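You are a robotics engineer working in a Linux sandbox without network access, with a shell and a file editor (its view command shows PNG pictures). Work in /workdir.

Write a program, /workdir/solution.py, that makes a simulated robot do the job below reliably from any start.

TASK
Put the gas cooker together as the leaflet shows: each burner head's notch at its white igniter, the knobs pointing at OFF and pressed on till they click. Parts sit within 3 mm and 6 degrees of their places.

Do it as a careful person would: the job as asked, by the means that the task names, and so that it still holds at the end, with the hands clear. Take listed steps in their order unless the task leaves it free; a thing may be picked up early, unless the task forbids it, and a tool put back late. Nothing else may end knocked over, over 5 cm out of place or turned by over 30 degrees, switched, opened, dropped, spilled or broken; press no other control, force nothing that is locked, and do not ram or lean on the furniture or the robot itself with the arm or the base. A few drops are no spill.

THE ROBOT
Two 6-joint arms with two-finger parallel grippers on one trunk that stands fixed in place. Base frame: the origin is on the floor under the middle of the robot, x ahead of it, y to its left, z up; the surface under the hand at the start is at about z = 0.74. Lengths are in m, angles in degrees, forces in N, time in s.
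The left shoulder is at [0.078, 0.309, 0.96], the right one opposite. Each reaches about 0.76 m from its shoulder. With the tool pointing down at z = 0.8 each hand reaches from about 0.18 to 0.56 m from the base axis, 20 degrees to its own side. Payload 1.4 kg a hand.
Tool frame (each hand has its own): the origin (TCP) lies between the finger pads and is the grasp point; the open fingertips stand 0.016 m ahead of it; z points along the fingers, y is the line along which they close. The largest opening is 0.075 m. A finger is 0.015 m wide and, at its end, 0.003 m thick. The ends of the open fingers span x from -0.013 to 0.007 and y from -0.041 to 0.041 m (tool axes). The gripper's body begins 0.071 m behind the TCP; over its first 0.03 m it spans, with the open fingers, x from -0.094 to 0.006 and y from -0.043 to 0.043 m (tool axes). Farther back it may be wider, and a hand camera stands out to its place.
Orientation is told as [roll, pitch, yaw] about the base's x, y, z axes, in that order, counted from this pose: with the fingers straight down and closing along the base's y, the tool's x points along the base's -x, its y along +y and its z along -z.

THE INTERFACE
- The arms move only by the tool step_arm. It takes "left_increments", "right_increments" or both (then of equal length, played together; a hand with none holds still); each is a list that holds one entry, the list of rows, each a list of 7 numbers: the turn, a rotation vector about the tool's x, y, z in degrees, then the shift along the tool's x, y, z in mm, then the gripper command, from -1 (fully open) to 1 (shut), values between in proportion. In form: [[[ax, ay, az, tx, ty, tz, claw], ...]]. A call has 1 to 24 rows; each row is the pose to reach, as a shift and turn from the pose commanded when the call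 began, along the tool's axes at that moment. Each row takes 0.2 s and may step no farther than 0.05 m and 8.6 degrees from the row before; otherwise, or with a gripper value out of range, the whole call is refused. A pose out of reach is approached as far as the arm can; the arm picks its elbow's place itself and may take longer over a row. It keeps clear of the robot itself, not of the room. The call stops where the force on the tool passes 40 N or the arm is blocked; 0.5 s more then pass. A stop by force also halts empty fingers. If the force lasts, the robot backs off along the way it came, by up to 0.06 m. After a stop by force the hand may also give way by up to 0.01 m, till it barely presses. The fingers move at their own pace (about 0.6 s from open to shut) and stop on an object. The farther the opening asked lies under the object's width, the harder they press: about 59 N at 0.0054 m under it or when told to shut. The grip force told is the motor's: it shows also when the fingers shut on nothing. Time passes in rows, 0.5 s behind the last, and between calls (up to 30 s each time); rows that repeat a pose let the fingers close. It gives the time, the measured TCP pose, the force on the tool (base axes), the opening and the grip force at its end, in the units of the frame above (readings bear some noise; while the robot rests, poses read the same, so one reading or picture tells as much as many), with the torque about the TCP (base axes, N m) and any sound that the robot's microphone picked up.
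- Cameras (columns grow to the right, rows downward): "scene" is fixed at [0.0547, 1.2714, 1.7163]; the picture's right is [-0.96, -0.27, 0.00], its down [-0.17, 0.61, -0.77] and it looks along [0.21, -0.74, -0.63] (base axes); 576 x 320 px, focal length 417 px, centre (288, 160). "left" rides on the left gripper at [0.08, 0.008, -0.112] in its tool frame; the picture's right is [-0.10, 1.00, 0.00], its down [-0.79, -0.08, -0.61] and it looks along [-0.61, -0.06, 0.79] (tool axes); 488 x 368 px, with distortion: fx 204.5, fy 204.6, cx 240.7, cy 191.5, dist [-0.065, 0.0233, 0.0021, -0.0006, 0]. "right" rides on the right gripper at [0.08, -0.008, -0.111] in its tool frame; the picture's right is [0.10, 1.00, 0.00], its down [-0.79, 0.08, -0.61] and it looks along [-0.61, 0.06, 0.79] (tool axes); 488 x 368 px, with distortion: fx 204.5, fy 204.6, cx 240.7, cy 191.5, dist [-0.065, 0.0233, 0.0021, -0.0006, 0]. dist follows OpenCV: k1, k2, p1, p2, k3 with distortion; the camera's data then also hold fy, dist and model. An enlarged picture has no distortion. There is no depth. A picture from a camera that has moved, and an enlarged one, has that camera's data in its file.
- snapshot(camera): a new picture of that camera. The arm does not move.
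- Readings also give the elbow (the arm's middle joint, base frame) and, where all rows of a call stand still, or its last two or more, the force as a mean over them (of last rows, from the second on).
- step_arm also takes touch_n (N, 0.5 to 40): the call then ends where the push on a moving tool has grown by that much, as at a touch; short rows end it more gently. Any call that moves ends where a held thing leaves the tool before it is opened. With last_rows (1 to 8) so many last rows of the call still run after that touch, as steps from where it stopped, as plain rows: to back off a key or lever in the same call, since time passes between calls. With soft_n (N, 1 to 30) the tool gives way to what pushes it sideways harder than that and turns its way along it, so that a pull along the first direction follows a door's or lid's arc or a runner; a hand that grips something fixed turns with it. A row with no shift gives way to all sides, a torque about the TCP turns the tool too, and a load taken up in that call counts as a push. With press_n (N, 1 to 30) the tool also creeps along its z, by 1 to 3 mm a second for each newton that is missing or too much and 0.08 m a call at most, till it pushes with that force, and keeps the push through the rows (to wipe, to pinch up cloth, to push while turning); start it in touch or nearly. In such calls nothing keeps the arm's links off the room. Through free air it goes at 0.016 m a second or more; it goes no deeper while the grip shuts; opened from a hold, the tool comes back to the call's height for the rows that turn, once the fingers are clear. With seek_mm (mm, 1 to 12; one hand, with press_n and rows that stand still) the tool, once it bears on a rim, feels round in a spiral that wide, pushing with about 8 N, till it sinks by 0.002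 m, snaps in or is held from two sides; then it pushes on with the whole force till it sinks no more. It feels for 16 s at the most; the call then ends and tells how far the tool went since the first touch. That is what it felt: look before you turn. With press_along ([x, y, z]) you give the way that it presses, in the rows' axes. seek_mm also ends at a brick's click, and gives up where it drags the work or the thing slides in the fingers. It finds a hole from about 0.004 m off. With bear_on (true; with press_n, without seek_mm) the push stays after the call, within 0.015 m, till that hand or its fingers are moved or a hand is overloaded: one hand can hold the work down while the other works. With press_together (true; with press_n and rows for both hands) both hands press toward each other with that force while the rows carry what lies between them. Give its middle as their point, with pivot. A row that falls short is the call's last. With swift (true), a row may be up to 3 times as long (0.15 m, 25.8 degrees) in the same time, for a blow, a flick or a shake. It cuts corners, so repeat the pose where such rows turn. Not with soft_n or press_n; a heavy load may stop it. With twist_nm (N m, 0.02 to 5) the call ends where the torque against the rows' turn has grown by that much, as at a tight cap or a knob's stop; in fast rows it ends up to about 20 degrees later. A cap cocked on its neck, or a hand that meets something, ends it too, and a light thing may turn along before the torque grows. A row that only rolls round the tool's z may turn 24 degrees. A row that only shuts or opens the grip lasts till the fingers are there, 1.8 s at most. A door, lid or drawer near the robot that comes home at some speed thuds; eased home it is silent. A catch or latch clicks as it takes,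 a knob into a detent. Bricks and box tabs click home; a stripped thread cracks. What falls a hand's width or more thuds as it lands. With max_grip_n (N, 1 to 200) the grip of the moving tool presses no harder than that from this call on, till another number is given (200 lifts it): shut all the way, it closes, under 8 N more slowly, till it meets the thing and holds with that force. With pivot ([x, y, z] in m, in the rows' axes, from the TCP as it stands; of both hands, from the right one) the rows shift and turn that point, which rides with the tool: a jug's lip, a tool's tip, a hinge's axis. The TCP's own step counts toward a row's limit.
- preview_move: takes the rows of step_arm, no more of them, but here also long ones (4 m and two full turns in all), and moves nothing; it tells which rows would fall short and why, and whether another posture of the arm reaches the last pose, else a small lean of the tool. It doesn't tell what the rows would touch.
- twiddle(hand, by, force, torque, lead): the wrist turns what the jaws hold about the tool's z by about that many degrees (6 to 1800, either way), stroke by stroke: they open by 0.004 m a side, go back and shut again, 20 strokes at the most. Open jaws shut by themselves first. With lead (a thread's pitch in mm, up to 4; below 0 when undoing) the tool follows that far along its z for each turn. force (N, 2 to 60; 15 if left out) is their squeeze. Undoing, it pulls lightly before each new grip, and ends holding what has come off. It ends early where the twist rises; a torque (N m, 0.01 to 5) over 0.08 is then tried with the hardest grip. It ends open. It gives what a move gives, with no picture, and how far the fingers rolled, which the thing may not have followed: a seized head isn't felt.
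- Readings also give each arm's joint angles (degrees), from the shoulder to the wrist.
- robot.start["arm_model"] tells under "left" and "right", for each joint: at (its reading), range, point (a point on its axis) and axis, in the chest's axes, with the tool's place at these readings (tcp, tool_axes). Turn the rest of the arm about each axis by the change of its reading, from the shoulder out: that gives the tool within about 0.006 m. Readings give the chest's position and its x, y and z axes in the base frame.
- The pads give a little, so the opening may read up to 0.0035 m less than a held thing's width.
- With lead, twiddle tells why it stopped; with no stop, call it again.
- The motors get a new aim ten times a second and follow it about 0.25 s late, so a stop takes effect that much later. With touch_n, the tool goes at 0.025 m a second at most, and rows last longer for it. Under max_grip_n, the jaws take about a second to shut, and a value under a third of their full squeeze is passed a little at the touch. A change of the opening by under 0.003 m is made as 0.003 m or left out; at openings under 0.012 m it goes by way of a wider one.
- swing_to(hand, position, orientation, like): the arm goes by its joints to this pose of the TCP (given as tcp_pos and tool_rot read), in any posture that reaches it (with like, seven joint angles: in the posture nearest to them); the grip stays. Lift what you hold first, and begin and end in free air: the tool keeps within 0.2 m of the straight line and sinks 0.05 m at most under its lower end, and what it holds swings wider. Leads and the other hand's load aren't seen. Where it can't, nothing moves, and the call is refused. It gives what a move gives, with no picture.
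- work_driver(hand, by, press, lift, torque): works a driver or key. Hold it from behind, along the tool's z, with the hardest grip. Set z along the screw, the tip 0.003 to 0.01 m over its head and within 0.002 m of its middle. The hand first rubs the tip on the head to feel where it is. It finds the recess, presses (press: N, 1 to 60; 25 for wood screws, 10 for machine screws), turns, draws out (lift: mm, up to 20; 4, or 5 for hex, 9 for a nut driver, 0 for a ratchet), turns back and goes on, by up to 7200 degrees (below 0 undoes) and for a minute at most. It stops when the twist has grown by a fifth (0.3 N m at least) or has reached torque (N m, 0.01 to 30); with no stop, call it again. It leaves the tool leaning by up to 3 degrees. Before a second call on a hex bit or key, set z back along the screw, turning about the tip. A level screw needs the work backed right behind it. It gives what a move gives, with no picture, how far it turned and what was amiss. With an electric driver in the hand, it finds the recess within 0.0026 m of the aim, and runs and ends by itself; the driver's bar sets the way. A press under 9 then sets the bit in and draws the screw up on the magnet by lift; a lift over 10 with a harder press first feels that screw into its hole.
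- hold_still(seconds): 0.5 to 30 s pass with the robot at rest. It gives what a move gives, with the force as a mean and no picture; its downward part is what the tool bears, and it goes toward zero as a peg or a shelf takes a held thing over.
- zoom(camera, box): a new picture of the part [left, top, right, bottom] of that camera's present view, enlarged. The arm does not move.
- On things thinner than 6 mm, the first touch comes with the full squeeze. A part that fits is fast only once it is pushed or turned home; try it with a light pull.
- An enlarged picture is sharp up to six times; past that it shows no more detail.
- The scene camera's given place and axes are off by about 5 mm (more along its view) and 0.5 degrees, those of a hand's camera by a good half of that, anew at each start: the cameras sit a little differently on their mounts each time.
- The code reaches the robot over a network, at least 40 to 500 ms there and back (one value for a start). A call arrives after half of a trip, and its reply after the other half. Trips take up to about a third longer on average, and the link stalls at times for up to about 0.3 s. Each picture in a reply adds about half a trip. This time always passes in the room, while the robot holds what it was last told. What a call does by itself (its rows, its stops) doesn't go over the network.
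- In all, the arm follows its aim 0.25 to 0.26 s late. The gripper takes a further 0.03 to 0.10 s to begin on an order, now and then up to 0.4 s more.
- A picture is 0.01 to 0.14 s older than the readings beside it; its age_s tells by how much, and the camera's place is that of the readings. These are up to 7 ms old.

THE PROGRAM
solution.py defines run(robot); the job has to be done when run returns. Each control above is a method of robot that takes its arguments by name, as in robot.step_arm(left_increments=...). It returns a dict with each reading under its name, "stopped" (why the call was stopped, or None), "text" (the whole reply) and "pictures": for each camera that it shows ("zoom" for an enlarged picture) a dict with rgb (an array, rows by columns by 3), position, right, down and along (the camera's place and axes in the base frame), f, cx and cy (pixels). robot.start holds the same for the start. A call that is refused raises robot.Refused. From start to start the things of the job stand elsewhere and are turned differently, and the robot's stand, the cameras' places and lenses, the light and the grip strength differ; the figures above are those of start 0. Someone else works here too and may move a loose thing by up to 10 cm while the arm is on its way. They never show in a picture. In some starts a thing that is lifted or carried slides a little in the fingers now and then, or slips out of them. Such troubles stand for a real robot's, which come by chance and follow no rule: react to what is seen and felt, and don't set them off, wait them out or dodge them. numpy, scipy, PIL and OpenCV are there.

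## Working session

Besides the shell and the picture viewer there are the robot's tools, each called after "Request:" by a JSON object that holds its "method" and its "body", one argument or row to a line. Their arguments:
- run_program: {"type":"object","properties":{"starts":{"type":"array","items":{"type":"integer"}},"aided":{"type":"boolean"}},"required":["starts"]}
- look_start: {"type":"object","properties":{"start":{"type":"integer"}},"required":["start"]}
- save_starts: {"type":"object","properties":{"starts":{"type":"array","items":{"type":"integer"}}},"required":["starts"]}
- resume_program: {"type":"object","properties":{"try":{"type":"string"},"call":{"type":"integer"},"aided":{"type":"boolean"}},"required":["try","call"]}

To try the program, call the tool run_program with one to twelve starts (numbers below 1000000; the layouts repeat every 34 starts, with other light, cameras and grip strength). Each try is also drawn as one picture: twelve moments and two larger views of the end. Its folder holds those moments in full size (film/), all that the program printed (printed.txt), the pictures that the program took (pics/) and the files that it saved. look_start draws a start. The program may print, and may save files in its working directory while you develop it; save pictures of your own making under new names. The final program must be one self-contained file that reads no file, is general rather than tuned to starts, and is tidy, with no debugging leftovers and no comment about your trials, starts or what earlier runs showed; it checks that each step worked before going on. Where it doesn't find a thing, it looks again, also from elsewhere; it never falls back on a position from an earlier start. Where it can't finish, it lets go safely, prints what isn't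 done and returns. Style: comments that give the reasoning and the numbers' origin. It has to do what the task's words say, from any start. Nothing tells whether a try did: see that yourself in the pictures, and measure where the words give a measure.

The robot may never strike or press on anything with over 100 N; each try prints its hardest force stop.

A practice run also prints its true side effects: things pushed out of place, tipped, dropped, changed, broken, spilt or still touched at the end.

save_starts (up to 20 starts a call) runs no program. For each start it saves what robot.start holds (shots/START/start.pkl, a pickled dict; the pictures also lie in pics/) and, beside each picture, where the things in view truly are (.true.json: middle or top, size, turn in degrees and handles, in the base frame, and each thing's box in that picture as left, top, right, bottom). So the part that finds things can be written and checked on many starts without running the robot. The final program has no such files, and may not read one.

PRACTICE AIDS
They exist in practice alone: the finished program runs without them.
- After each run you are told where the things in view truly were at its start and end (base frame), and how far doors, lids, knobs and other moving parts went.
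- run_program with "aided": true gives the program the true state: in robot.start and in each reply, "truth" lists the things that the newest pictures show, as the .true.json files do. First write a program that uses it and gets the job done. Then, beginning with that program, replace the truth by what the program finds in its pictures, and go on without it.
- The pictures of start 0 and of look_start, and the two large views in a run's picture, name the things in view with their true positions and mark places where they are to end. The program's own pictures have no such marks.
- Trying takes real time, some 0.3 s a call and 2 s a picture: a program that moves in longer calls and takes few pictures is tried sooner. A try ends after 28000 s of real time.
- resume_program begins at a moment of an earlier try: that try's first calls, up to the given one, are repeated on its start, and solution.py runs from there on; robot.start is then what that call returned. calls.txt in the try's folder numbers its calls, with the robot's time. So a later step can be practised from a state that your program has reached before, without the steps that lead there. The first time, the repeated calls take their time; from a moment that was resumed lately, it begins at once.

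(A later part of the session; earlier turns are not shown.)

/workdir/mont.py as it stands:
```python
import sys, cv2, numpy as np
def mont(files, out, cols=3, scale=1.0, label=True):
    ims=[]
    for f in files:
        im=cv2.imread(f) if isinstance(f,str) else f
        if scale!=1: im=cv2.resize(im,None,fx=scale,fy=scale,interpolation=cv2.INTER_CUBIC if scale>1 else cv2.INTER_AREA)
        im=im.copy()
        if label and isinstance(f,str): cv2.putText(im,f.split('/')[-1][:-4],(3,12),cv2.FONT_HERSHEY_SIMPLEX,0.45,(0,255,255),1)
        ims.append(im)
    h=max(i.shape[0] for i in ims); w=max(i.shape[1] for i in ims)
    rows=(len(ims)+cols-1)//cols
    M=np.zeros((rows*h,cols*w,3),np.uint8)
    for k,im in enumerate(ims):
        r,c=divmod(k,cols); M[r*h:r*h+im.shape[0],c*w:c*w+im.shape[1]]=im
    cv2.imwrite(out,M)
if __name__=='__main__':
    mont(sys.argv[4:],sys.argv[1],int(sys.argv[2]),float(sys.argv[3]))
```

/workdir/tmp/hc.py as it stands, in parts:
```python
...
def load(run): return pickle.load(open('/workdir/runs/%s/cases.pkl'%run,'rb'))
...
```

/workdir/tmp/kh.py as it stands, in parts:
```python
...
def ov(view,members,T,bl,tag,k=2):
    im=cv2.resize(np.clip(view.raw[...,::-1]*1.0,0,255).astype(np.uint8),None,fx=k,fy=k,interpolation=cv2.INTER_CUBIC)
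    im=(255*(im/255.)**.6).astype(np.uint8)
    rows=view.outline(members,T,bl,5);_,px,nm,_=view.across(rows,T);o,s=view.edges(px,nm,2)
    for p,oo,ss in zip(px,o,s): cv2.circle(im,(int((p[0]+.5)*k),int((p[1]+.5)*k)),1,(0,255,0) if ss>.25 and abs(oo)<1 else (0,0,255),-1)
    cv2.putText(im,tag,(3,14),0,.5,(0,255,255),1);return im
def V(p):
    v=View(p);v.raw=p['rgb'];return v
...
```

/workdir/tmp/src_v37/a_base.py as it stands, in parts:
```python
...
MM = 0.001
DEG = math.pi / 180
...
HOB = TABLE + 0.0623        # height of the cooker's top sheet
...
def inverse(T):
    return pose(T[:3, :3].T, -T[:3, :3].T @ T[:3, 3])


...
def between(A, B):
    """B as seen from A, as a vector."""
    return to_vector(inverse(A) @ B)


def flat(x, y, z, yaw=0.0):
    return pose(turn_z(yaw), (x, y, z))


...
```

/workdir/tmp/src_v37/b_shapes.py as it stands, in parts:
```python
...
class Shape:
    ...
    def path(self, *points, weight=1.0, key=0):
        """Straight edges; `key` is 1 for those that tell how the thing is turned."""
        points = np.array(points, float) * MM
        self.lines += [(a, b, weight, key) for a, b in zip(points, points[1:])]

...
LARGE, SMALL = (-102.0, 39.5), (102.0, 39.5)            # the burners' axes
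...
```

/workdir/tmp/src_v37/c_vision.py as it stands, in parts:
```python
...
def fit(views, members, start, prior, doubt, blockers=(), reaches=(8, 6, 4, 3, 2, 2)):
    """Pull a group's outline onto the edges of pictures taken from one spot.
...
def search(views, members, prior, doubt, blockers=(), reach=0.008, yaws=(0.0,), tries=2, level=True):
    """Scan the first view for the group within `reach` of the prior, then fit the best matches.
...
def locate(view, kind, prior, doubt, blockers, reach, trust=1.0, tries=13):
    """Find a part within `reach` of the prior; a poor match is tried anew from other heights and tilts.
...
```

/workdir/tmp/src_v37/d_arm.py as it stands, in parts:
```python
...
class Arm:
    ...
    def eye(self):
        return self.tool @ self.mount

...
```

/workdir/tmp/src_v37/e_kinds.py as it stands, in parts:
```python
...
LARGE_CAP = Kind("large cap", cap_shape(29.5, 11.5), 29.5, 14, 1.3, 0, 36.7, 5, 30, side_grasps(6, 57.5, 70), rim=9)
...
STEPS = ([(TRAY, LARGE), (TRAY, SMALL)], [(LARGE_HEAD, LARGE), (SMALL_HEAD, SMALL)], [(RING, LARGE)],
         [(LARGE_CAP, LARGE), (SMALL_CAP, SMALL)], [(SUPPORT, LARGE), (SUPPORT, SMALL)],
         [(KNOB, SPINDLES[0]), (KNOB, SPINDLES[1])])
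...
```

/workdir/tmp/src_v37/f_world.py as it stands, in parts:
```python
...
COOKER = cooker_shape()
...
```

View /workdir/tmp/m.png

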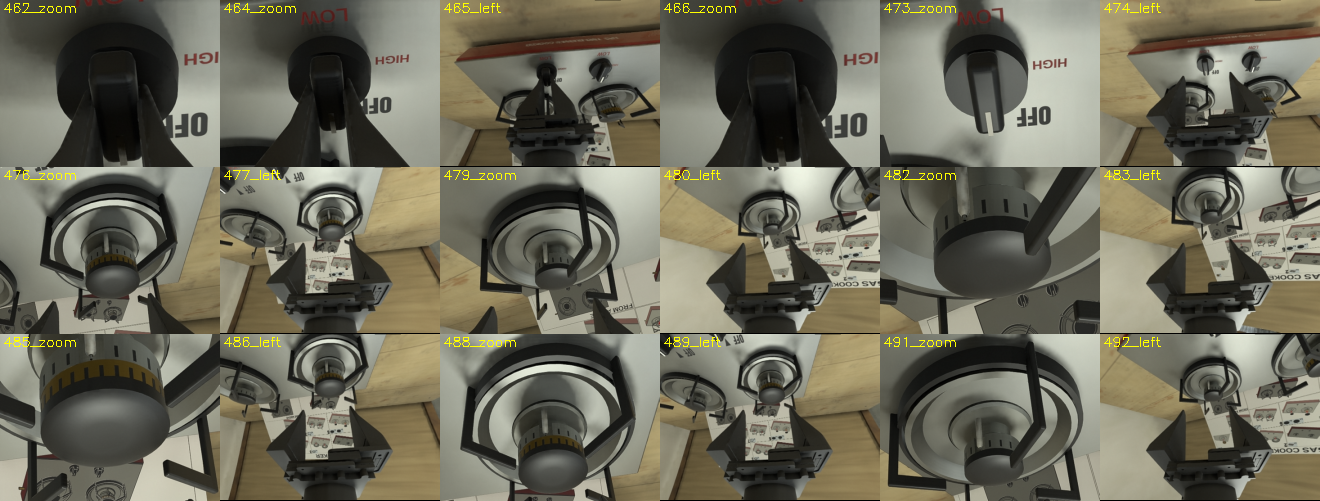

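View /workdir/tmp/m2.png

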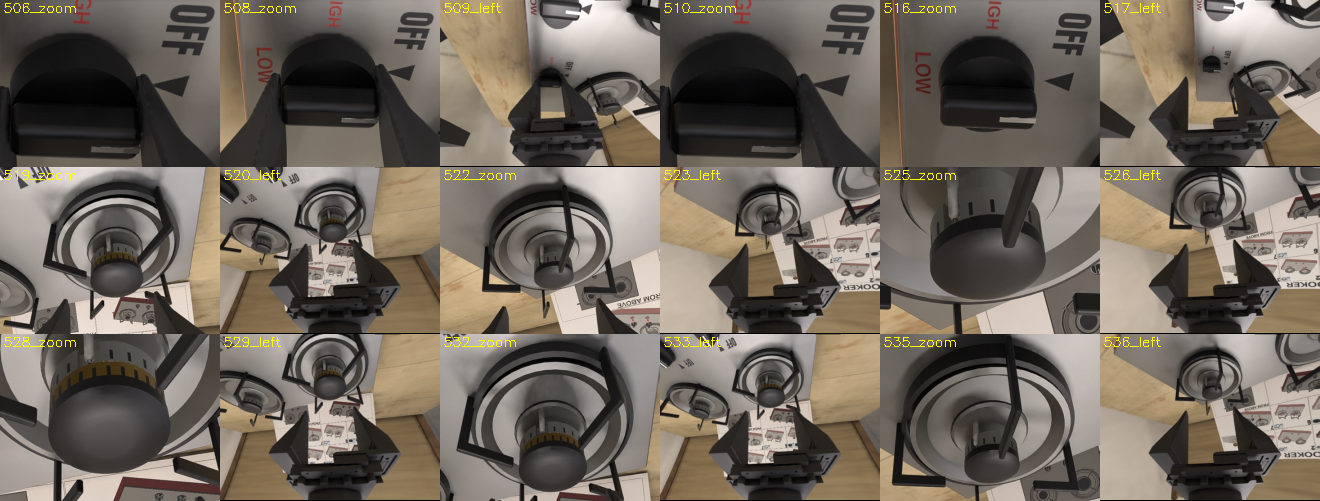

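Request:
{"method": "run_program", "body": {
  "starts": [157,158,159,160,161,162,163,164,165,166,167,168]
}}

```text
start 157: the program ran to its end; ended at 603 s after 471 calls; force stops 0; side effects: none; picture: runs/038_start157/film.png
truly, at the start (base frame, m): gas cooker middle [0.497, 0.205, 0.786], turned -89.0 degrees; burner tray middle [0.305, 0.614, 0.747], turned 92.0 degrees; large burner head middle [0.301, 0.016, 0.753], turned -106.0 degrees; brass flame ring middle [0.277, 0.115, 0.747], turned -90.0 degrees; large burner cap middle [0.267, 0.448, 0.747], turned -93.0 degrees; pan support middle [0.478, 0.672, 0.77], turned -102.0 degrees; burner tray middle [0.416, -0.153, 0.747], turned 142.0 degrees; small burner head middle [0.5, 0.523, 0.753], turned -176.0 degrees; small burner cap middle [0.27, 0.188, 0.747], turned -85.0 degrees; pan support middle [0.629, -0.162, 0.77], turned -161.0 degrees; control knob middle [0.293, 0.259, 0.75], turned -91.0 degrees; control knob middle [0.316, 0.316, 0.75], turned -8.0 degrees
truly, at the end (base frame, m): gas cooker middle [0.497, 0.205, 0.786], turned -89.0 degrees; burner tray middle [0.53, 0.319, 0.809], turned 40.0 degrees; large burner head middle [0.531, 0.319, 0.823], turned -89.0 degrees; brass flame ring middle [0.531, 0.319, 0.837], turned -49.0 degrees; large burner cap middle [0.531, 0.32, 0.846], turned -162.0 degrees; pan support middle [0.53, 0.318, 0.832], turned -89.0 degrees; burner tray middle [0.534, 0.114, 0.809], turned 156.0 degrees; small burner head middle [0.535, 0.115, 0.823], turned -89.0 degrees; small burner cap middle [0.535, 0.114, 0.837], turned -34.0 degrees; pan support middle [0.534, 0.114, 0.832], turned -89.0 degrees; control knob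 middle [0.408, 0.169, 0.816], turned -90.0 degrees
The cooker is put together.

start 158: the program ran to its end; ended at 707 s after 442 calls; force stops 0; side effects: none; picture: runs/038_start158/film.png
truly, at the start (base frame, m): gas cooker middle [0.466, 0.289, 0.786], turned -90.0 degrees; burner tray middle [0.306, 0.623, 0.747], turned 112.0 degrees; large burner head middle [0.407, 0.018, 0.753], turned 62.0 degrees; brass flame ring middle [0.295, 0.059, 0.747], turned -89.0 degrees; large burner cap middle [0.29, 0.393, 0.747], turned -81.0 degrees; pan support middle [0.6, 0.721, 0.77], turned -43.0 degrees; burner tray middle [0.361, -0.187, 0.747], turned -112.0 degrees; small burner head middle [0.265, 0.476, 0.753], turned -155.0 degrees; small burner cap middle [0.262, 0.173, 0.747], turned -77.0 degrees; pan support middle [0.619, -0.062, 0.77], turned -106.0 degrees; control knob middle [0.293, 0.245, 0.75], turned 90.0 degrees; control knob middle [0.268, 0.319, 0.75], turned 179.0 degrees
truly, at the end (base frame, m): gas cooker middle [0.466, 0.289, 0.786], turned -90.0 degrees; burner tray middle [0.502, 0.401, 0.809], turned 75.0 degrees; large burner head middle [0.503, 0.401, 0.823], turned -90.0 degrees; brass flame ring middle [0.502, 0.401, 0.837], turned 1.0 degrees; large burner cap middle [0.502, 0.401, 0.846], turned -101.0 degrees; pan support middle [0.503, 0.4, 0.832], turned 0.0 degrees; burner tray middle [0.501, 0.197, 0.809], turned -12.0 degrees; small burner head middle [0.502, 0.198, 0.823], turned -91.0 degrees; small burner cap middle [0.502, 0.197, 0.837], turned -27.0 degrees; pan support middle [0.501, 0.196, 0.832], turned -90.0 degrees; control knob middle [0.376, 0.254, 0.816], turned -89.0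 degrees; control knob middle [0.377, 0.346, 0.816], turned -90.0 degrees
The cooker is put together.

start 159: the program ran to its end; ended at 2186 s after 1012 calls; force stops 0; side effects: none; picture: runs/038_start159/film.png
truly, at the start (base frame, m): gas cooker middle [0.432, 0.121, 0.786], turned -86.0 degrees; burner tray middle [0.375, 0.484, 0.747], turned -24.0 degrees; large burner head middle [0.238, -0.085, 0.753], turned -26.0 degrees; brass flame ring middle [0.431, -0.218, 0.747], turned -46.0 degrees; large burner cap middle [0.238, 0.265, 0.747], turned -83.0 degrees; pan support middle [0.59, 0.509, 0.77], turned -60.0 degrees; burner tray middle [0.293, -0.257, 0.747], turned -85.0 degrees; small burner head middle [0.207, 0.371, 0.753], turned -36.0 degrees; small burner cap middle [0.239, 0.023, 0.747], turned -177.0 degrees; pan support middle [0.474, -0.371, 0.77], turned -18.0 degrees; control knob middle [0.25, 0.145, 0.75], turned -128.0 degrees; control knob middle [0.186, 0.183, 0.75], turned 121.0 degrees
truly, at the end (base frame, m): gas cooker middle [0.432, 0.121, 0.786], turned -86.0 degrees; burner tray middle [0.46, 0.237, 0.809], turned -45.0 degrees; large burner head middle [0.46, 0.236, 0.823], turned -85.0 degrees; brass flame ring middle [0.46, 0.236, 0.837], turned -11.0 degrees; large burner cap middle [0.46, 0.236, 0.846], turned 6.0 degrees; pan support middle [0.459, 0.238, 0.832], turned -86.0 degrees; burner tray middle [0.475, 0.033, 0.809], turned 46.0 degrees; small burner head middle [0.476, 0.032, 0.823], turned -86.0 degrees; small burner cap middle [0.476, 0.032, 0.837], turned -121.0 degrees; pan support middle [0.473, 0.034, 0.832], turned 5.0 degrees; control knob middle [0.345, 0.079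, 0.816], turned -85.0 degrees; control knob middle [0.338, 0.171, 0.816], turned -87.0 degrees
Trying anew, as a move ended early: stopped in row 4 (left hand): the held thing left the tool; the commanded pose is now the measured one.
Trying anew, as a move ended early: stopped in row 18 (left hand): the held thing left the tool; the commanded pose is now the measured one.
Trying anew, as the pan support does not go on.
Stopped, as these parts are not to be seen: large head.
Not put on: large head.
Not put on: flame ring.
Not put on: large cap.
Not put on: pan support.

start 160: the program ran to its end; ended at 623 s after 521 calls; force stops 0; side effects: none; picture: runs/038_start160/film.png
truly, at the start (base frame, m): gas cooker middle [0.544, 0.281, 0.786], turned -86.0 degrees; burner tray middle [0.416, 0.665, 0.747], turned -9.0 degrees; large burner head middle [0.53, -0.026, 0.753], turned 110.0 degrees; brass flame ring middle [0.315, 0.128, 0.747], turned -92.0 degrees; large burner cap middle [0.331, 0.407, 0.747], turned -91.0 degrees; pan support middle [0.713, 0.682, 0.77], turned -95.0 degrees; burner tray middle [0.4, -0.144, 0.747], turned 85.0 degrees; small burner head middle [0.353, 0.522, 0.753], turned 13.0 degrees; small burner cap middle [0.305, 0.017, 0.747], turned -139.0 degrees; pan support middle [0.601, -0.198, 0.77], turned 80.0 degrees; control knob middle [0.326, 0.249, 0.75], turned 111.0 degrees; control knob middle [0.335, 0.312, 0.75], turned -71.0 degrees
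truly, at the end (base frame, m): gas cooker middle [0.544, 0.281, 0.786], turned -86.0 degrees; burner tray middle [0.572, 0.396, 0.809], turned -45.0 degrees; large burner head middle [0.572, 0.396, 0.823], turned -86.0 degrees; brass flame ring middle [0.571, 0.396, 0.837], turned -48.0 degrees; large burner cap middle [0.571, 0.396, 0.846], turned -107.0 degrees; pan support middle [0.571, 0.395, 0.832], turned -86.0 degrees; burner tray middle [0.585, 0.192, 0.809], turned 110.0 degrees; small burner head middle [0.586, 0.193, 0.823], turned -87.0 degrees; small burner cap middle [0.586, 0.192, 0.837], turned -104.0 degrees; pan support middle [0.585, 0.192, 0.832], turned 93.0 degrees; control knob middle [0.456, 0.24, 0.816], turned -87.0 degrees; control knob middle [0.45, 0.332, 0.816], turned -88.0 degrees
The cooker is put together.

start 161: the program ran to its end; ended at 733 s after 680 calls; force stops 0; side effects: none; picture: runs/038_start161/film.png
truly, at the start (base frame, m): gas cooker middle [0.587, 0.233, 0.786], turned 93.0 degrees; burner tray middle [0.512, 0.581, 0.747], turned -121.0 degrees; large burner head middle [0.401, -0.135, 0.753], turned 0.0 degrees; brass flame ring middle [0.445, -0.046, 0.747], turned -88.0 degrees; large burner cap middle [0.356, 0.349, 0.747], turned -80.0 degrees; pan support middle [0.715, 0.569, 0.77], turned 69.0 degrees; burner tray middle [0.477, -0.309, 0.747], turned 177.0 degrees; small burner head middle [0.363, 0.461, 0.753], turned 133.0 degrees; small burner cap middle [0.385, 0.063, 0.747], turned -48.0 degrees; pan support middle [0.651, -0.193, 0.77], turned 179.0 degrees; control knob middle [0.38, 0.153, 0.75], turned -102.0 degrees; control knob middle [0.361, 0.243,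 0.75], turned -47.0 degrees
truly, at the end (base frame, m): gas cooker middle [0.587, 0.233, 0.786], turned 93.0 degrees; burner tray middle [0.546, 0.322, 0.809], turned -145.0 degrees; large burner head middle [0.556, 0.118, 0.823], turned 93.0 degrees; brass flame ring middle [0.556, 0.118, 0.837], turned -73.0 degrees; large burner cap middle [0.556, 0.118, 0.846], turned -105.0 degrees; pan support middle [0.545, 0.324, 0.832], turned 3.0 degrees; burner tray middle [0.556, 0.118, 0.809], turned -148.0 degrees; small burner head middle [0.546, 0.322, 0.823], turned 93.0 degrees; small burner cap middle [0.546, 0.322, 0.837], turned -1.0 degrees; pan support middle [0.554, 0.117, 0.832], turned -177.0 degrees; control knob middle [0.675, 0.272, 0.816], turned 93.0 degrees; control knob middle [0.68, 0.18, 0.816], turned 92.0 degrees
Trying anew, as the knob does not go on.
The cooker is put together.

start 162: the program ran to its end; ended at 600 s after 466 calls; force stops 0; side effects: none; picture: runs/038_start162/film.png
truly, at the start (base frame, m): gas cooker middle [0.501, 0.186, 0.786], turned -92.0 degrees; burner tray middle [0.365, 0.72, 0.747], turned -74.0 degrees; large burner head middle [0.365, -0.119, 0.753], turned -153.0 degrees; brass flame ring middle [0.31, 0.057, 0.747], turned -88.0 degrees; large burner cap middle [0.315, 0.387, 0.747], turned -95.0 degrees; pan support middle [0.551, 0.523, 0.77], turned -9.0 degrees; burner tray middle [0.396, -0.311, 0.747], turned -92.0 degrees; small burner head middle [0.277, 0.464, 0.753], turned -87.0 degrees; small burner cap middle [0.286, 0.136, 0.747], turned -100.0 degrees; pan support middle [0.596, -0.195, 0.77], turned 136.0 degrees; control knob middle [0.275, 0.223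, 0.75], turned -82.0 degrees; control knob middle [0.299, 0.285, 0.75], turned 6.0 degrees
truly, at the end (base frame, m): gas cooker middle [0.501, 0.186, 0.786], turned -92.0 degrees; burner tray middle [0.541, 0.298, 0.809], turned -138.0 degrees; large burner head middle [0.541, 0.298, 0.823], turned -92.0 degrees; brass flame ring middle [0.541, 0.298, 0.837], turned -70.0 degrees; large burner cap middle [0.541, 0.298, 0.846], turned -87.0 degrees; pan support middle [0.54, 0.298, 0.832], turned -92.0 degrees; burner tray middle [0.533, 0.093, 0.809], turned -45.0 degrees; small burner head middle [0.533, 0.094, 0.823], turned -93.0 degrees; small burner cap middle [0.532, 0.094, 0.837], turned -62.0 degrees; pan support middle [0.531, 0.093, 0.832], turned 178.0 degrees; control knob middle [0.41, 0.155, 0.816], turned -92.0 degrees; control knob middle [0.413, 0.247, 0.816], turned -94.0 degrees
The cooker is put together.

start 163: the program ran to its end; ended at 472 s after 444 calls; force stops 0; side effects: none; picture: runs/038_start163/film.png
truly, at the start (base frame, m): gas cooker middle [0.508, 0.218, 0.786], turned -78.0 degrees; burner tray middle [0.365, 0.689, 0.747], turned -92.0 degrees; large burner head middle [0.281, -0.007, 0.753], turned 62.0 degrees; brass flame ring middle [0.265, 0.102, 0.747], turned -101.0 degrees; large burner cap middle [0.28, 0.455, 0.747], turned -107.0 degrees; pan support middle [0.604, 0.604, 0.77], turned 170.0 degrees; burner tray middle [0.364, -0.207, 0.747], turned 4.0 degrees; small burner head middle [0.426, 0.512, 0.753], turned 57.0 degrees; small burner cap middle [0.257, 0.203, 0.747], turned -93.0 degrees; pan support middle [0.56, -0.181, 0.77], turned -96.0 degrees; control knob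 middle [0.227, 0.265, 0.75], turned -104.0 degrees; control knob middle [0.297, 0.328, 0.75], turned -92.0 degrees
truly, at the end (base frame, m): gas cooker middle [0.507, 0.218, 0.786], turned -78.0 degrees; burner tray middle [0.518, 0.336, 0.809], turned -139.0 degrees; large burner head middle [0.519, 0.336, 0.823], turned -78.0 degrees; brass flame ring middle [0.518, 0.335, 0.837], turned -38.0 degrees; large burner cap middle [0.519, 0.336, 0.846], turned -155.0 degrees; pan support middle [0.517, 0.337, 0.832], turned 102.0 degrees; burner tray middle [0.561, 0.137, 0.809], turned 105.0 degrees; small burner head middle [0.562, 0.136, 0.823], turned -77.0 degrees; small burner cap middle [0.562, 0.135, 0.837], turned -40.0 degrees; pan support middle [0.56, 0.137, 0.832], turned -78.0 degrees; control knob middle [0.427, 0.164, 0.816], turned -78.0 degrees
The cooker is put together.

start 164: the program ran to its end; ended at 504 s after 459 calls; force stops 0; side effects: none; picture: runs/038_start164/film.png
truly, at the start (base frame, m): gas cooker middle [0.542, 0.133, 0.786], turned -88.0 degrees; burner tray middle [0.266, 0.574, 0.747], turned 91.0 degrees; large burner head middle [0.335, -0.033, 0.753], turned 122.0 degrees; brass flame ring middle [0.253, 0.061, 0.747], turned -96.0 degrees; large burner cap middle [0.319, 0.324, 0.747], turned 138.0 degrees; pan support middle [0.525, 0.524, 0.77], turned 156.0 degrees; burner tray middle [0.345, -0.2, 0.747], turned -61.0 degrees; small burner head middle [0.306, 0.412, 0.753], turned -116.0 degrees; small burner cap middle [0.346, 0.193, 0.747], turned 103.0 degrees; pan support middle [0.555, -0.267, 0.77], turned -53.0 degrees; control knob middle [0.274, 0.165, 0.75], turned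 34.0 degrees; control knob middle [0.265, 0.233, 0.75], turned 18.0 degrees
truly, at the end (base frame, m): gas cooker middle [0.542, 0.133, 0.786], turned -88.0 degrees; burner tray middle [0.573, 0.248, 0.809], turned 73.0 degrees; large burner head middle [0.573, 0.248, 0.823], turned -88.0 degrees; large burner cap middle [0.572, 0.247, 0.846], turned 151.0 degrees; pan support middle [0.572, 0.248, 0.832], turned 92.0 degrees; burner tray middle [0.581, 0.043, 0.809], turned -118.0 degrees; small burner head middle [0.582, 0.043, 0.823], turned -88.0 degrees; small burner cap middle [0.581, 0.044, 0.837], turned 95.0 degrees; pan support middle [0.582, 0.042, 0.832], turned 3.0 degrees; control knob middle [0.454, 0.094, 0.816], turned -88.0 degrees; control knob middle [0.45, 0.186, 0.816], turned -88.0 degrees
The cooker is put together.

start 165: the program ran to its end; ended at 540 s after 521 calls; force stops 0; side effects: none; picture: runs/038_start165/film.png
truly, at the start (base frame, m): gas cooker middle [0.517, 0.189, 0.786], turned -90.0 degrees; burner tray middle [0.385, 0.586, 0.747], turned 167.0 degrees; large burner head middle [0.461, -0.102, 0.753], turned 140.0 degrees; brass flame ring middle [0.315, -0.03, 0.747], turned 173.0 degrees; large burner cap middle [0.697, 0.484, 0.747], turned -98.0 degrees; pan support middle [0.566, 0.696, 0.77], turned 1.0 degrees; burner tray middle [0.41, -0.257, 0.747], turned 11.0 degrees; small burner head middle [0.425, 0.448, 0.753], turned -132.0 degrees; small burner cap middle [0.309, 0.076, 0.747], turned -96.0 degrees; pan support middle [0.612, -0.273, 0.77], turned 36.0 degrees; control knob middle [0.334, 0.195, 0.75], turned -111.0 degrees; control knob middle [0.328, 0.359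, 0.75], turned -168.0 degrees
truly, at the end (base frame, m): gas cooker middle [0.517, 0.189, 0.786], turned -90.0 degrees; burner tray middle [0.552, 0.302, 0.809], turned 127.0 degrees; large burner head middle [0.554, 0.302, 0.823], turned -91.0 degrees; brass flame ring middle [0.554, 0.302, 0.837], turned -143.0 degrees; large burner cap middle [0.555, 0.302, 0.846], turned -117.0 degrees; pan support middle [0.551, 0.301, 0.832], turned 0.0 degrees; burner tray middle [0.552, 0.097, 0.809], turned 51.0 degrees; small burner head middle [0.553, 0.098, 0.823], turned -90.0 degrees; small burner cap middle [0.553, 0.098, 0.837], turned -77.0 degrees; pan support middle [0.551, 0.097, 0.832], turned 90.0 degrees; control knob middle [0.427, 0.246, 0.816], turned -91.0 degrees
The cooker is put together.

start 166: the program ran to its end; ended at 599 s after 498 calls; force stops 0; side effects: none; picture: runs/038_start166/film.png
truly, at the start (base frame, m): gas cooker middle [0.494, 0.111, 0.786], turned -94.0 degrees; burner tray middle [0.359, 0.649, 0.747], turned -53.0 degrees; large burner head middle [0.266, -0.081, 0.753], turned -128.0 degrees; brass flame ring middle [0.306, 0.057, 0.747], turned -90.0 degrees; large burner cap middle [0.295, 0.312, 0.747], turned -57.0 degrees; pan support middle [0.681, 0.519, 0.77], turned 53.0 degrees; burner tray middle [0.353, -0.223, 0.747], turned 89.0 degrees; small burner head middle [0.437, 0.436, 0.753], turned 166.0 degrees; small burner cap middle [0.24, 0.444, 0.747], turned 130.0 degrees; pan support middle [0.598, -0.27, 0.77], turned 108.0 degrees; control knob middle [0.255, 0.15, 0.75], turned 137.0 degrees; control knob middle [0.255, 0.215, 0.75], turned 175.0 degrees
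truly, at the end (base frame, m): gas cooker middle [0.494, 0.111, 0.786], turned -94.0 degrees; burner tray middle [0.538, 0.222, 0.809], turned -111.0 degrees; large burner head middle [0.538, 0.221, 0.823], turned -94.0 degrees; brass flame ring middle [0.538, 0.221, 0.837], turned -76.0 degrees; large burner cap middle [0.538, 0.221, 0.846], turned -92.0 degrees; pan support middle [0.536, 0.222, 0.832], turned -4.0 degrees; burner tray middle [0.524, 0.018, 0.809], turned 143.0 degrees; small burner head middle [0.524, 0.017, 0.823], turned -94.0 degrees; small burner cap middle [0.524, 0.017, 0.837], turned 15.0 degrees; pan support middle [0.526, 0.018, 0.832], turned 176.0 degrees; control knob middle [0.402, 0.083, 0.816], turned -95.0 degrees
Trying anew, as a move ended early: stopped in row 5 (left hand): the held thing left the tool; the commanded pose is now the measured one.
The cooker is put together.

start 167: the program ran to its end; ended at 588 s after 472 calls; force stops 0; side effects: none; picture: runs/038_start167/film.png
truly, at the start (base frame, m): gas cooker middle [0.605, 0.116, 0.786], turned -81.0 degrees; burner tray middle [0.431, 0.571, 0.747], turned -90.0 degrees; large burner head middle [0.387, -0.075, 0.753], turned -10.0 degrees; brass flame ring middle [0.392, 0.022, 0.747], turned -114.0 degrees; large burner cap middle [0.394, 0.321, 0.747], turned -176.0 degrees; pan support middle [0.646, 0.464, 0.77], turned 82.0 degrees; burner tray middle [0.459, -0.235, 0.747], turned 1.0 degrees; small burner head middle [0.378, 0.428, 0.753], turned -130.0 degrees; small burner cap middle [0.33, 0.154, 0.747], turned 92.0 degrees; pan support middle [0.712, -0.266, 0.77], turned -114.0 degrees; control knob middle [0.396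, 0.163, 0.75], turned -62.0 degrees; control knob middle [0.382, 0.243, 0.75], turned -67.0 degrees
truly, at the end (base frame, m): gas cooker middle [0.605, 0.116, 0.786], turned -81.0 degrees; burner tray middle [0.623, 0.234, 0.809], turned -131.0 degrees; large burner head middle [0.623, 0.233, 0.823], turned -81.0 degrees; brass flame ring middle [0.622, 0.233, 0.837], turned -83.0 degrees; large burner cap middle [0.623, 0.232, 0.846], turned 175.0 degrees; pan support middle [0.622, 0.234, 0.832], turned 9.0 degrees; burner tray middle [0.654, 0.031, 0.809], turned 12.0 degrees; small burner head middle [0.655, 0.031, 0.823], turned -80.0 degrees; small burner cap middle [0.655, 0.031, 0.837], turned 111.0 degrees; pan support middle [0.653, 0.031, 0.832], turned -81.0 degrees; control knob middle [0.522, 0.068, 0.816], turned -80.0 degrees; control knob middle [0.507, 0.159, 0.816], turned -81.0 degrees
Trying anew, as a move ended early: out of reach.
The cooker is put together.

start 168: the program ran to its end; ended at 721 s after 505 calls; force stops 0; side effects: none; picture: runs/038_start168/film.png
truly, at the start (base frame, m): gas cooker middle [0.553, 0.166, 0.786], turned -91.0 degrees; burner tray middle [0.391, 0.545, 0.747], turned -165.0 degrees; large burner head middle [0.393, -0.12, 0.753], turned 71.0 degrees; brass flame ring middle [0.322, -0.015, 0.747], turned -108.0 degrees; large burner cap middle [0.309, 0.329, 0.747], turned 13.0 degrees; pan support middle [0.588, 0.619, 0.77], turned -109.0 degrees; burner tray middle [0.405, -0.291, 0.747], turned 39.0 degrees; small burner head middle [0.377, 0.42, 0.753], turned 101.0 degrees; small burner cap middle [0.374, 0.158, 0.747], turned -101.0 degrees; pan support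 middle [0.677, -0.22, 0.77], turned 161.0 degrees; control knob middle [0.31, 0.137, 0.75], turned -81.0 degrees; control knob middle [0.329, 0.237, 0.75], turned -42.0 degrees
truly, at the end (base frame, m): gas cooker middle [0.553, 0.166, 0.786], turned -91.0 degrees; burner tray middle [0.59, 0.279, 0.809], turned 148.0 degrees; large burner head middle [0.591, 0.278, 0.823], turned -90.0 degrees; brass flame ring middle [0.592, 0.278, 0.837], turned -60.0 degrees; large burner cap middle [0.591, 0.278, 0.846], turned -49.0 degrees; pan support middle [0.591, 0.28, 0.832], turned 179.0 degrees; burner tray middle [0.587, 0.074, 0.809], turned 160.0 degrees; small burner head middle [0.588, 0.074, 0.823], turned -91.0 degrees; small burner cap middle [0.588, 0.074, 0.837], turned -102.0 degrees; pan support middle [0.586, 0.073, 0.832], turned 179.0 degrees; control knob middle [0.464, 0.224, 0.816], turned -92.0 degrees
The cooker is put together.
```

```bash
cd /workdir; ls runs/038_start159/film; awk '{print $1,$2,$4}' runs/038_start159/calls.txt | awk 'NR>1{d=$2-p; if(d>8 || $3=="swing_to") printf "%s:%s:%s(%.0f) ",$1,$2,substr($3,1,4),d} {p=$2}' | cut -c1-2500
```

```text
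00_0s.png
01_46s.png
02_98s.png
03_200s.png
04_316s.png
05_493s.png
06_685s.png
07_849s.png
08_1051s.png
09_1461s.png
10_1804s.png
11_2186s.png
6:5.3:swin(1) 156:227.7:step(8) 238:336.4:swin(1) 276:409.8:swin(1) 586:805.3:step(9) 748:1035.3:step(18) 750:1050.6:step(15) 752:1060.4:zoom(10) 755:1076.5:step(8) 757:1095.8:step(19) 759:1112.7:step(17) 761:1123.9:zoom(11) 765:1150.8:step(16) 767:1162.2:step(11) 769:1171.2:zoom(9) 772:1190.2:step(13) 775:1200.9:zoom(8) 778:1218.8:step(11) 780:1232.4:step(13) 783:1246.3:zoom(11) 795:1306.8:zoom(9) 807:1359.8:zoom(11) 817:1403.9:zoom(15) 829:1460.9:zoom(14) 841:1514.1:zoom(10) 852:1567.9:zoom(15) 864:1621.5:zoom(12) 870:1644.7:zoom(9) 875:1670.8:zoom(14) 902:1774.7:zoom(13) 906:1800.4:zoom(16) 918:1856.6:zoom(17) 930:1915.5:zoom(9) 936:1942.8:zoom(12) 949:1989.5:zoom(9) 968:2061.4:zoom(9) 
```

View /workdir/runs/038_start159/film.png

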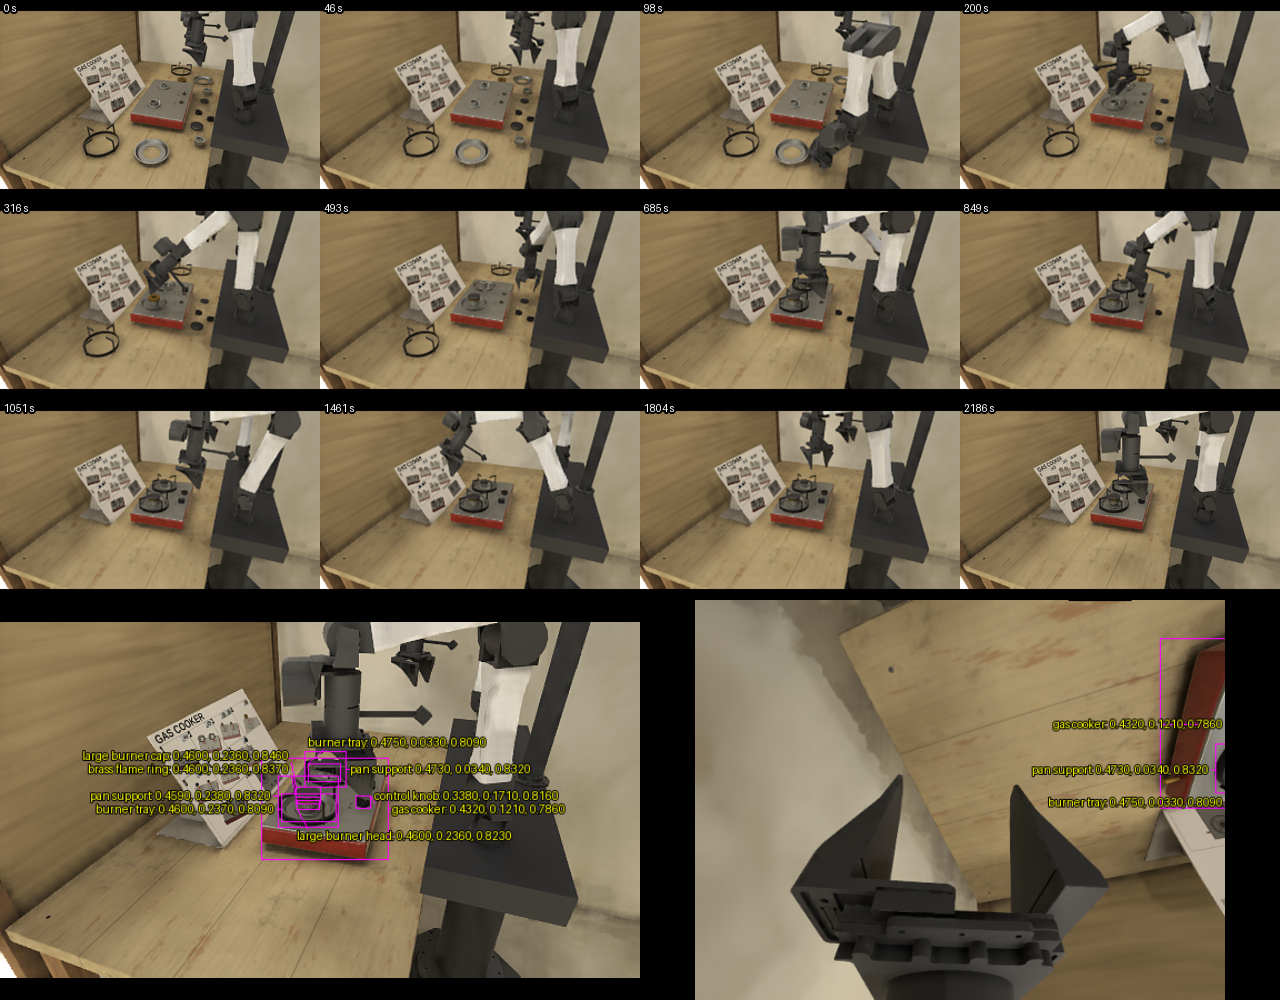

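```bash
cd /workdir; sed -n '690,752p' runs/038_start159/calls.txt | awk '{printf "%s:%s ",$1,substr($4,1,4)}'; echo; python - <<'E'
import os,re
P='runs/038_start159/'
pics=sorted([f for f in os.listdir(P+'pics') if f.endswith('.png')],key=lambda f:int(f.split('_')[0]))
calls=[l.split() for l in open(P+'calls.txt') if l.split()[0].isdigit()]
pc=[c for c in calls if c[3] in('zoom','snapshot')]
print(len(pics),len(pc),pics[:5])
pics=pics[len(pics)-len(pc):]
print(' '.join('%s=%s'%(c[0],p[:-4]) for c,p in zip(pc,pics) if 690<int(c[0])<756))
E
```

```text
690:step 691:step 692:step 693:zoom 694:snap 695:step 696:zoom 697:snap 698:step 699:zoom 700:snap 701:step 702:zoom 703:snap 704:step 705:zoom 706:snap 707:step 708:zoom 709:snap 710:step 711:zoom 712:snap 713:step 714:zoom 715:snap 716:step 717:zoom 718:snap 719:step 720:zoom 721:snap 722:step 723:zoom 724:snap 725:step 726:zoom 727:snap 728:step 729:zoom 730:snap 731:step 732:zoom 733:snap 734:step 735:zoom 736:snap 737:step 738:zoom 739:snap 740:step 741:zoom 742:snap 743:step 744:zoom 745:snap 746:step 747:zoom 748:step 749:zoom 750:step 751:zoom 752:zoom 
604 601 ['000_scene.png', '000_left.png', '000_right.png', '003_left.png', '004_zoom.png']
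693=748_zoom 694=749_left 696=751_zoom 697=752_left 699=754_zoom 700=755_left 702=757_zoom 703=758_left 705=760_zoom 706=761_left 708=763_zoom 709=764_left 711=766_zoom 712=767_left 714=769_zoom 715=770_left 717=772_zoom 718=773_left 720=775_zoom 721=776_left 723=778_zoom 724=779_left 726=781_zoom 727=782_left 729=784_zoom 730=785_left 732=788_zoom 733=789_left 735=791_zoom 736=792_left 738=794_zoom 739=795_left 741=797_zoom 742=798_left 744=800_zoom 745=801_left 747=803_zoom 749=805_zoom 751=808_zoom 752=809_zoom 753=810_zoom 754=811_zoom
```

```bash
cd /workdir; P=runs/038_start159/pics; A=""; for n in 748 751 754 757 760 763 766 769 772 775 778 781 784 788 791 794 797 800; do A="$A $P/${n}_zoom.png"; done; python mont.py tmp/m.png 6 0.5 $A
```

```text
(no output)
```

View /workdir/tmp/m.png

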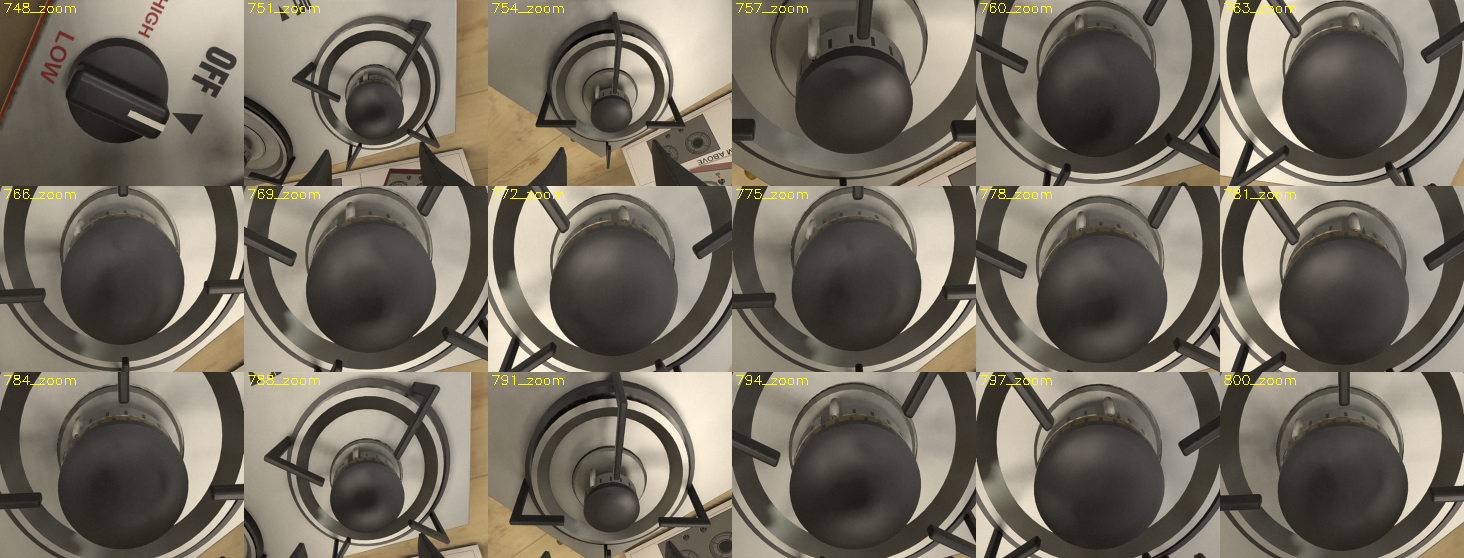

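```bash
cd /workdir; export PYTHONPATH=$PYTHONPATH:tmp; cat runs/038_start159/pics/760_zoom.json | cut -c1-600; echo; cat tmp/kh.py | head -40; grep -n "def cap_shape" -A22 src/b_shapes.py; grep -n "def ring_shape" -A16 src/b_shapes.py; grep -n "^LARGE\b\|^LARGE,\|SPINDLES =" src/b_shapes.py
```

```text
{"position": [0.3974, 0.2494, 1.0183], "right": [0.225, 0.974, -0.0231], "down": [0.7269, -0.152, 0.6698], "along": [0.6489, -0.1675, -0.7422], "f": 662.3, "cx": 211.3, "cy": 459.2, "age_s": 0.048}

import sys,pickle,os
sys.path[:0]=['/workdir','/workdir/tmp']
import main
from main import *
def fix(b):
    for s,*_ in b:
        if not hasattr(s,'fillets'): s.fillets=[]
    return b
def ov(view,members,T,bl,tag,k=2):
    im=cv2.resize(np.clip(view.raw[...,::-1]*1.0,0,255).astype(np.uint8),None,fx=k,fy=k,interpolation=cv2.INTER_CUBIC)
    im=(255*(im/255.)**.6).astype(np.uint8)
    rows=view.outline(members,T,bl,5);_,px,nm,_=view.across(rows,T);o,s=view.edges(px,nm,2)
    for p,oo,ss in zip(px,o,s): cv2.circle(im,(int((p[0]+.5)*k),int((p[1]+.5)*k)),1,(0,255,0) if ss>.25 and abs(oo)<1 else (0,0,255),-1)
    cv2.putText(im,tag,(3,14),0,.5,(0,255,255),1);return im
def V(p):
    v=View(p);v.raw=p['rgb'];return v
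if __name__=='__main__':
    ims=[]
    for r,ns in (('023_start11',(270,271,272,281,287,290)),('023_start5',(322,365,369,376))):
        L={l['n']:l for l in pickle.load(open('runs/%s/log.pkl'%r,'rb'))}
        for n in ns:
            l=L[n];v=V(l['pics'][0]);bl=fix(l['blockers'])
            s=locate(v,KNOB,l['place'],l['doubt'],bl,.004)
            d=between(l['place'],s.place);print(r,n,l['who'],'q%.2f k%.2f'%(s.quality,s.keyed),(d[:3]/MM).round(1),(d[3:]/DEG).round(1))
            if n in(270,290,322,369): ims.append(ov(v,KNOB.members,s.place,bl,str(n))[100:640,150:850])
    cv2.imwrite('tmp/m.png',np.vstack([np.hstack(ims[:2]),np.hstack(ims[2:4])]))
196:def cap_shape(radius, spigot):
197-    s = Shape()
198-    s.arc(radius, 12)
199-    s.arc(radius, 6)
200-    s.tube(radius, 6, 12)
201-    s.tube(radius / 2, 6, 14, weight=0)                 # the dome
202-    s.spigot(spigot, 6)
203-    return s
204-
205-
206-def support_shape():
207-    """The four arms lie along x and y."""
208-    s = Shape()
209-    for radius in (73, 69.6):
210-        s.arc(radius, 0)
211-        s.arc(radius, 12)
212-    s.tube(73, 0, 12, bore=69.6, weight=0)
213-    profile = (78, 0), (78, 59), (37.4, 59), (37.4, 50.5), (71.6, 50.5), (71.6, 12)
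214-    for yaw in np.arange(4) * 90 * DEG:
215-        s.box((71.6, -1.55, 0), (78, 1.55, 59), yaw)
216-        s.box((37.4, -1.55, 50.5), (78, 1.55, 59), yaw)
217-        for y in (-1.55, 1.55):
218-            s.path(*[turn_z(yaw) @ (x, y, z) for x, z in profile], key=1)
186:def ring_shape():
187-    s = Shape()
188-    for radius, z, weight in ((29, 15, 1), (29, 6, 0.5), (13.1, 15, 1), (11.9, 13.8, 1), (11.9, 0, 0.3)):
189-        s.arc(radius, z, weight=weight)
190-    s.tube(29, 6, 15, bore=13.1)
191-    s.tube(16, 0, 13.8, bore=11.9, weight=0)
192-    s.spigot(17.5, 6, bore=11.9)
193-    return s
194-
195-
196-def cap_shape(radius, spigot):
197-    s = Shape()
198-    s.arc(radius, 12)
199-    s.arc(radius, 6)
200-    s.tube(radius, 6, 12)
201-    s.tube(radius / 2, 6, 14, weight=0)                 # the dome
202-    s.spigot(spigot, 6)
119:LARGE, SMALL = (-102.0, 39.5), (102.0, 39.5)            # the burners' axes
120:SPINDLES = (-46.0, -86.5), (46.0, -86.5)
```

```bash
cd /workdir; export PYTHONPATH=$PYTHONPATH:tmp; cat > tmp/seat.py <<'E'
"""replay see_seated on the saved pictures of an unharnessed run"""
import json
from kh import *
from PIL import Image
def pic(run,name):
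    d=json.load(open('/workdir/runs/%s/pics/%s.json'%(run,name)));d['rgb']=np.array(Image.open('/workdir/runs/%s/pics/%s.png'%(run,name)).convert('RGB'));return V(d)
def full(run,n):
    for h in('left','right'):
        if os.path.exists('/workdir/runs/%s/pics/%03d_%s.png'%(run,n,h)): return pic(run,'%03d_%s'%(n,h))
def stack(but=None):
    return [(COOKER,np.eye(4))]+[(k.shape,flat(x*MM,y*MM,k.seated,k.yaw)) for st in STEPS for k,(x,y) in st if (k,(x,y))!=but]
def cooker_in(run,n,c,but):
    z=pic(run,'%03d_zoom'%n);v=full(run,n+1);prior=inverse(v.told)@flat(c[0],c[1],HOB,c[2]*DEG)
    doubt=[.01]*3+[4*DEG]*3
    s=search([v],stack(but),prior,doubt,(),.03,np.arange(-4,5,2)*DEG,5)
    s=fit([v,z],stack(but),s.place,s.place,doubt)
    return z,s
if __name__=='__main__':
    ims=[]
    for n in (760,763,766):
        but=(LARGE_CAP,LARGE);z,s=cooker_in('038_start159',n,(.432,.121,-86),but)
        seat=flat(LARGE[0]*MM,LARGE[1]*MM,LARGE_CAP.seated)
        others=[(sh,s.place@T,-.3*MM) for sh,T in stack(but)]
        for doubt in ([3*MM,3*MM,4*MM]+[7*DEG]*3,[1*MM,1*MM,.3*MM]+[.3*DEG]*3):
            seen=locate(z,LARGE_CAP,s.place@seat,doubt,others,.008)
            m=between(seat,inverse(s.place)@seen.place)
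            print(n,'cq%.2f q%.2f'%(s.quality,seen.quality),(m[:3]/MM).round(1),(m[3:]/DEG).round(1),'sd',(np.diag(seen.covariance)**.5/([MM]*3+[DEG]*3)).round(2))
            ims.append(ov(z,LARGE_CAP.members,seen.place,others,str(n),1))
    cv2.imwrite('tmp/m.png',np.vstack([np.hstack(ims[0::2]),np.hstack(ims[1::2])]))
E
python tmp/seat.py
```

```text
760 cq0.47 q0.65 [ 0.8  0.9 -0.1] [0.3 0.1 0. ] sd [0.06 0.11 0.2  0.45 0.43 7.  ]
760 cq0.47 q0.65 [ 0.8  0.9 -0. ] [0.1 0.  0. ] sd [0.04 0.08 0.14 0.24 0.25 0.3 ]
763 cq0.45 q0.68 [0.  1.4 0.4] [1.8 1.  0. ] sd [0.07 0.13 0.25 0.47 0.58 6.82]
763 cq0.45 q0.66 [-0.1  1.9 -0.2] [-0.2 -0.1  0. ] sd [0.05 0.07 0.14 0.25 0.25 0.3 ]
766 cq0.47 q0.70 [ 0.8  0.9 -0. ] [0.1 0.  0. ] sd [0.08 0.09 0.18 0.36 0.4  7.  ]
766 cq0.47 q0.70 [ 0.8  0.9 -0. ] [0. 0. 0.] sd [0.05 0.06 0.14 0.23 0.24 0.3 ]
```

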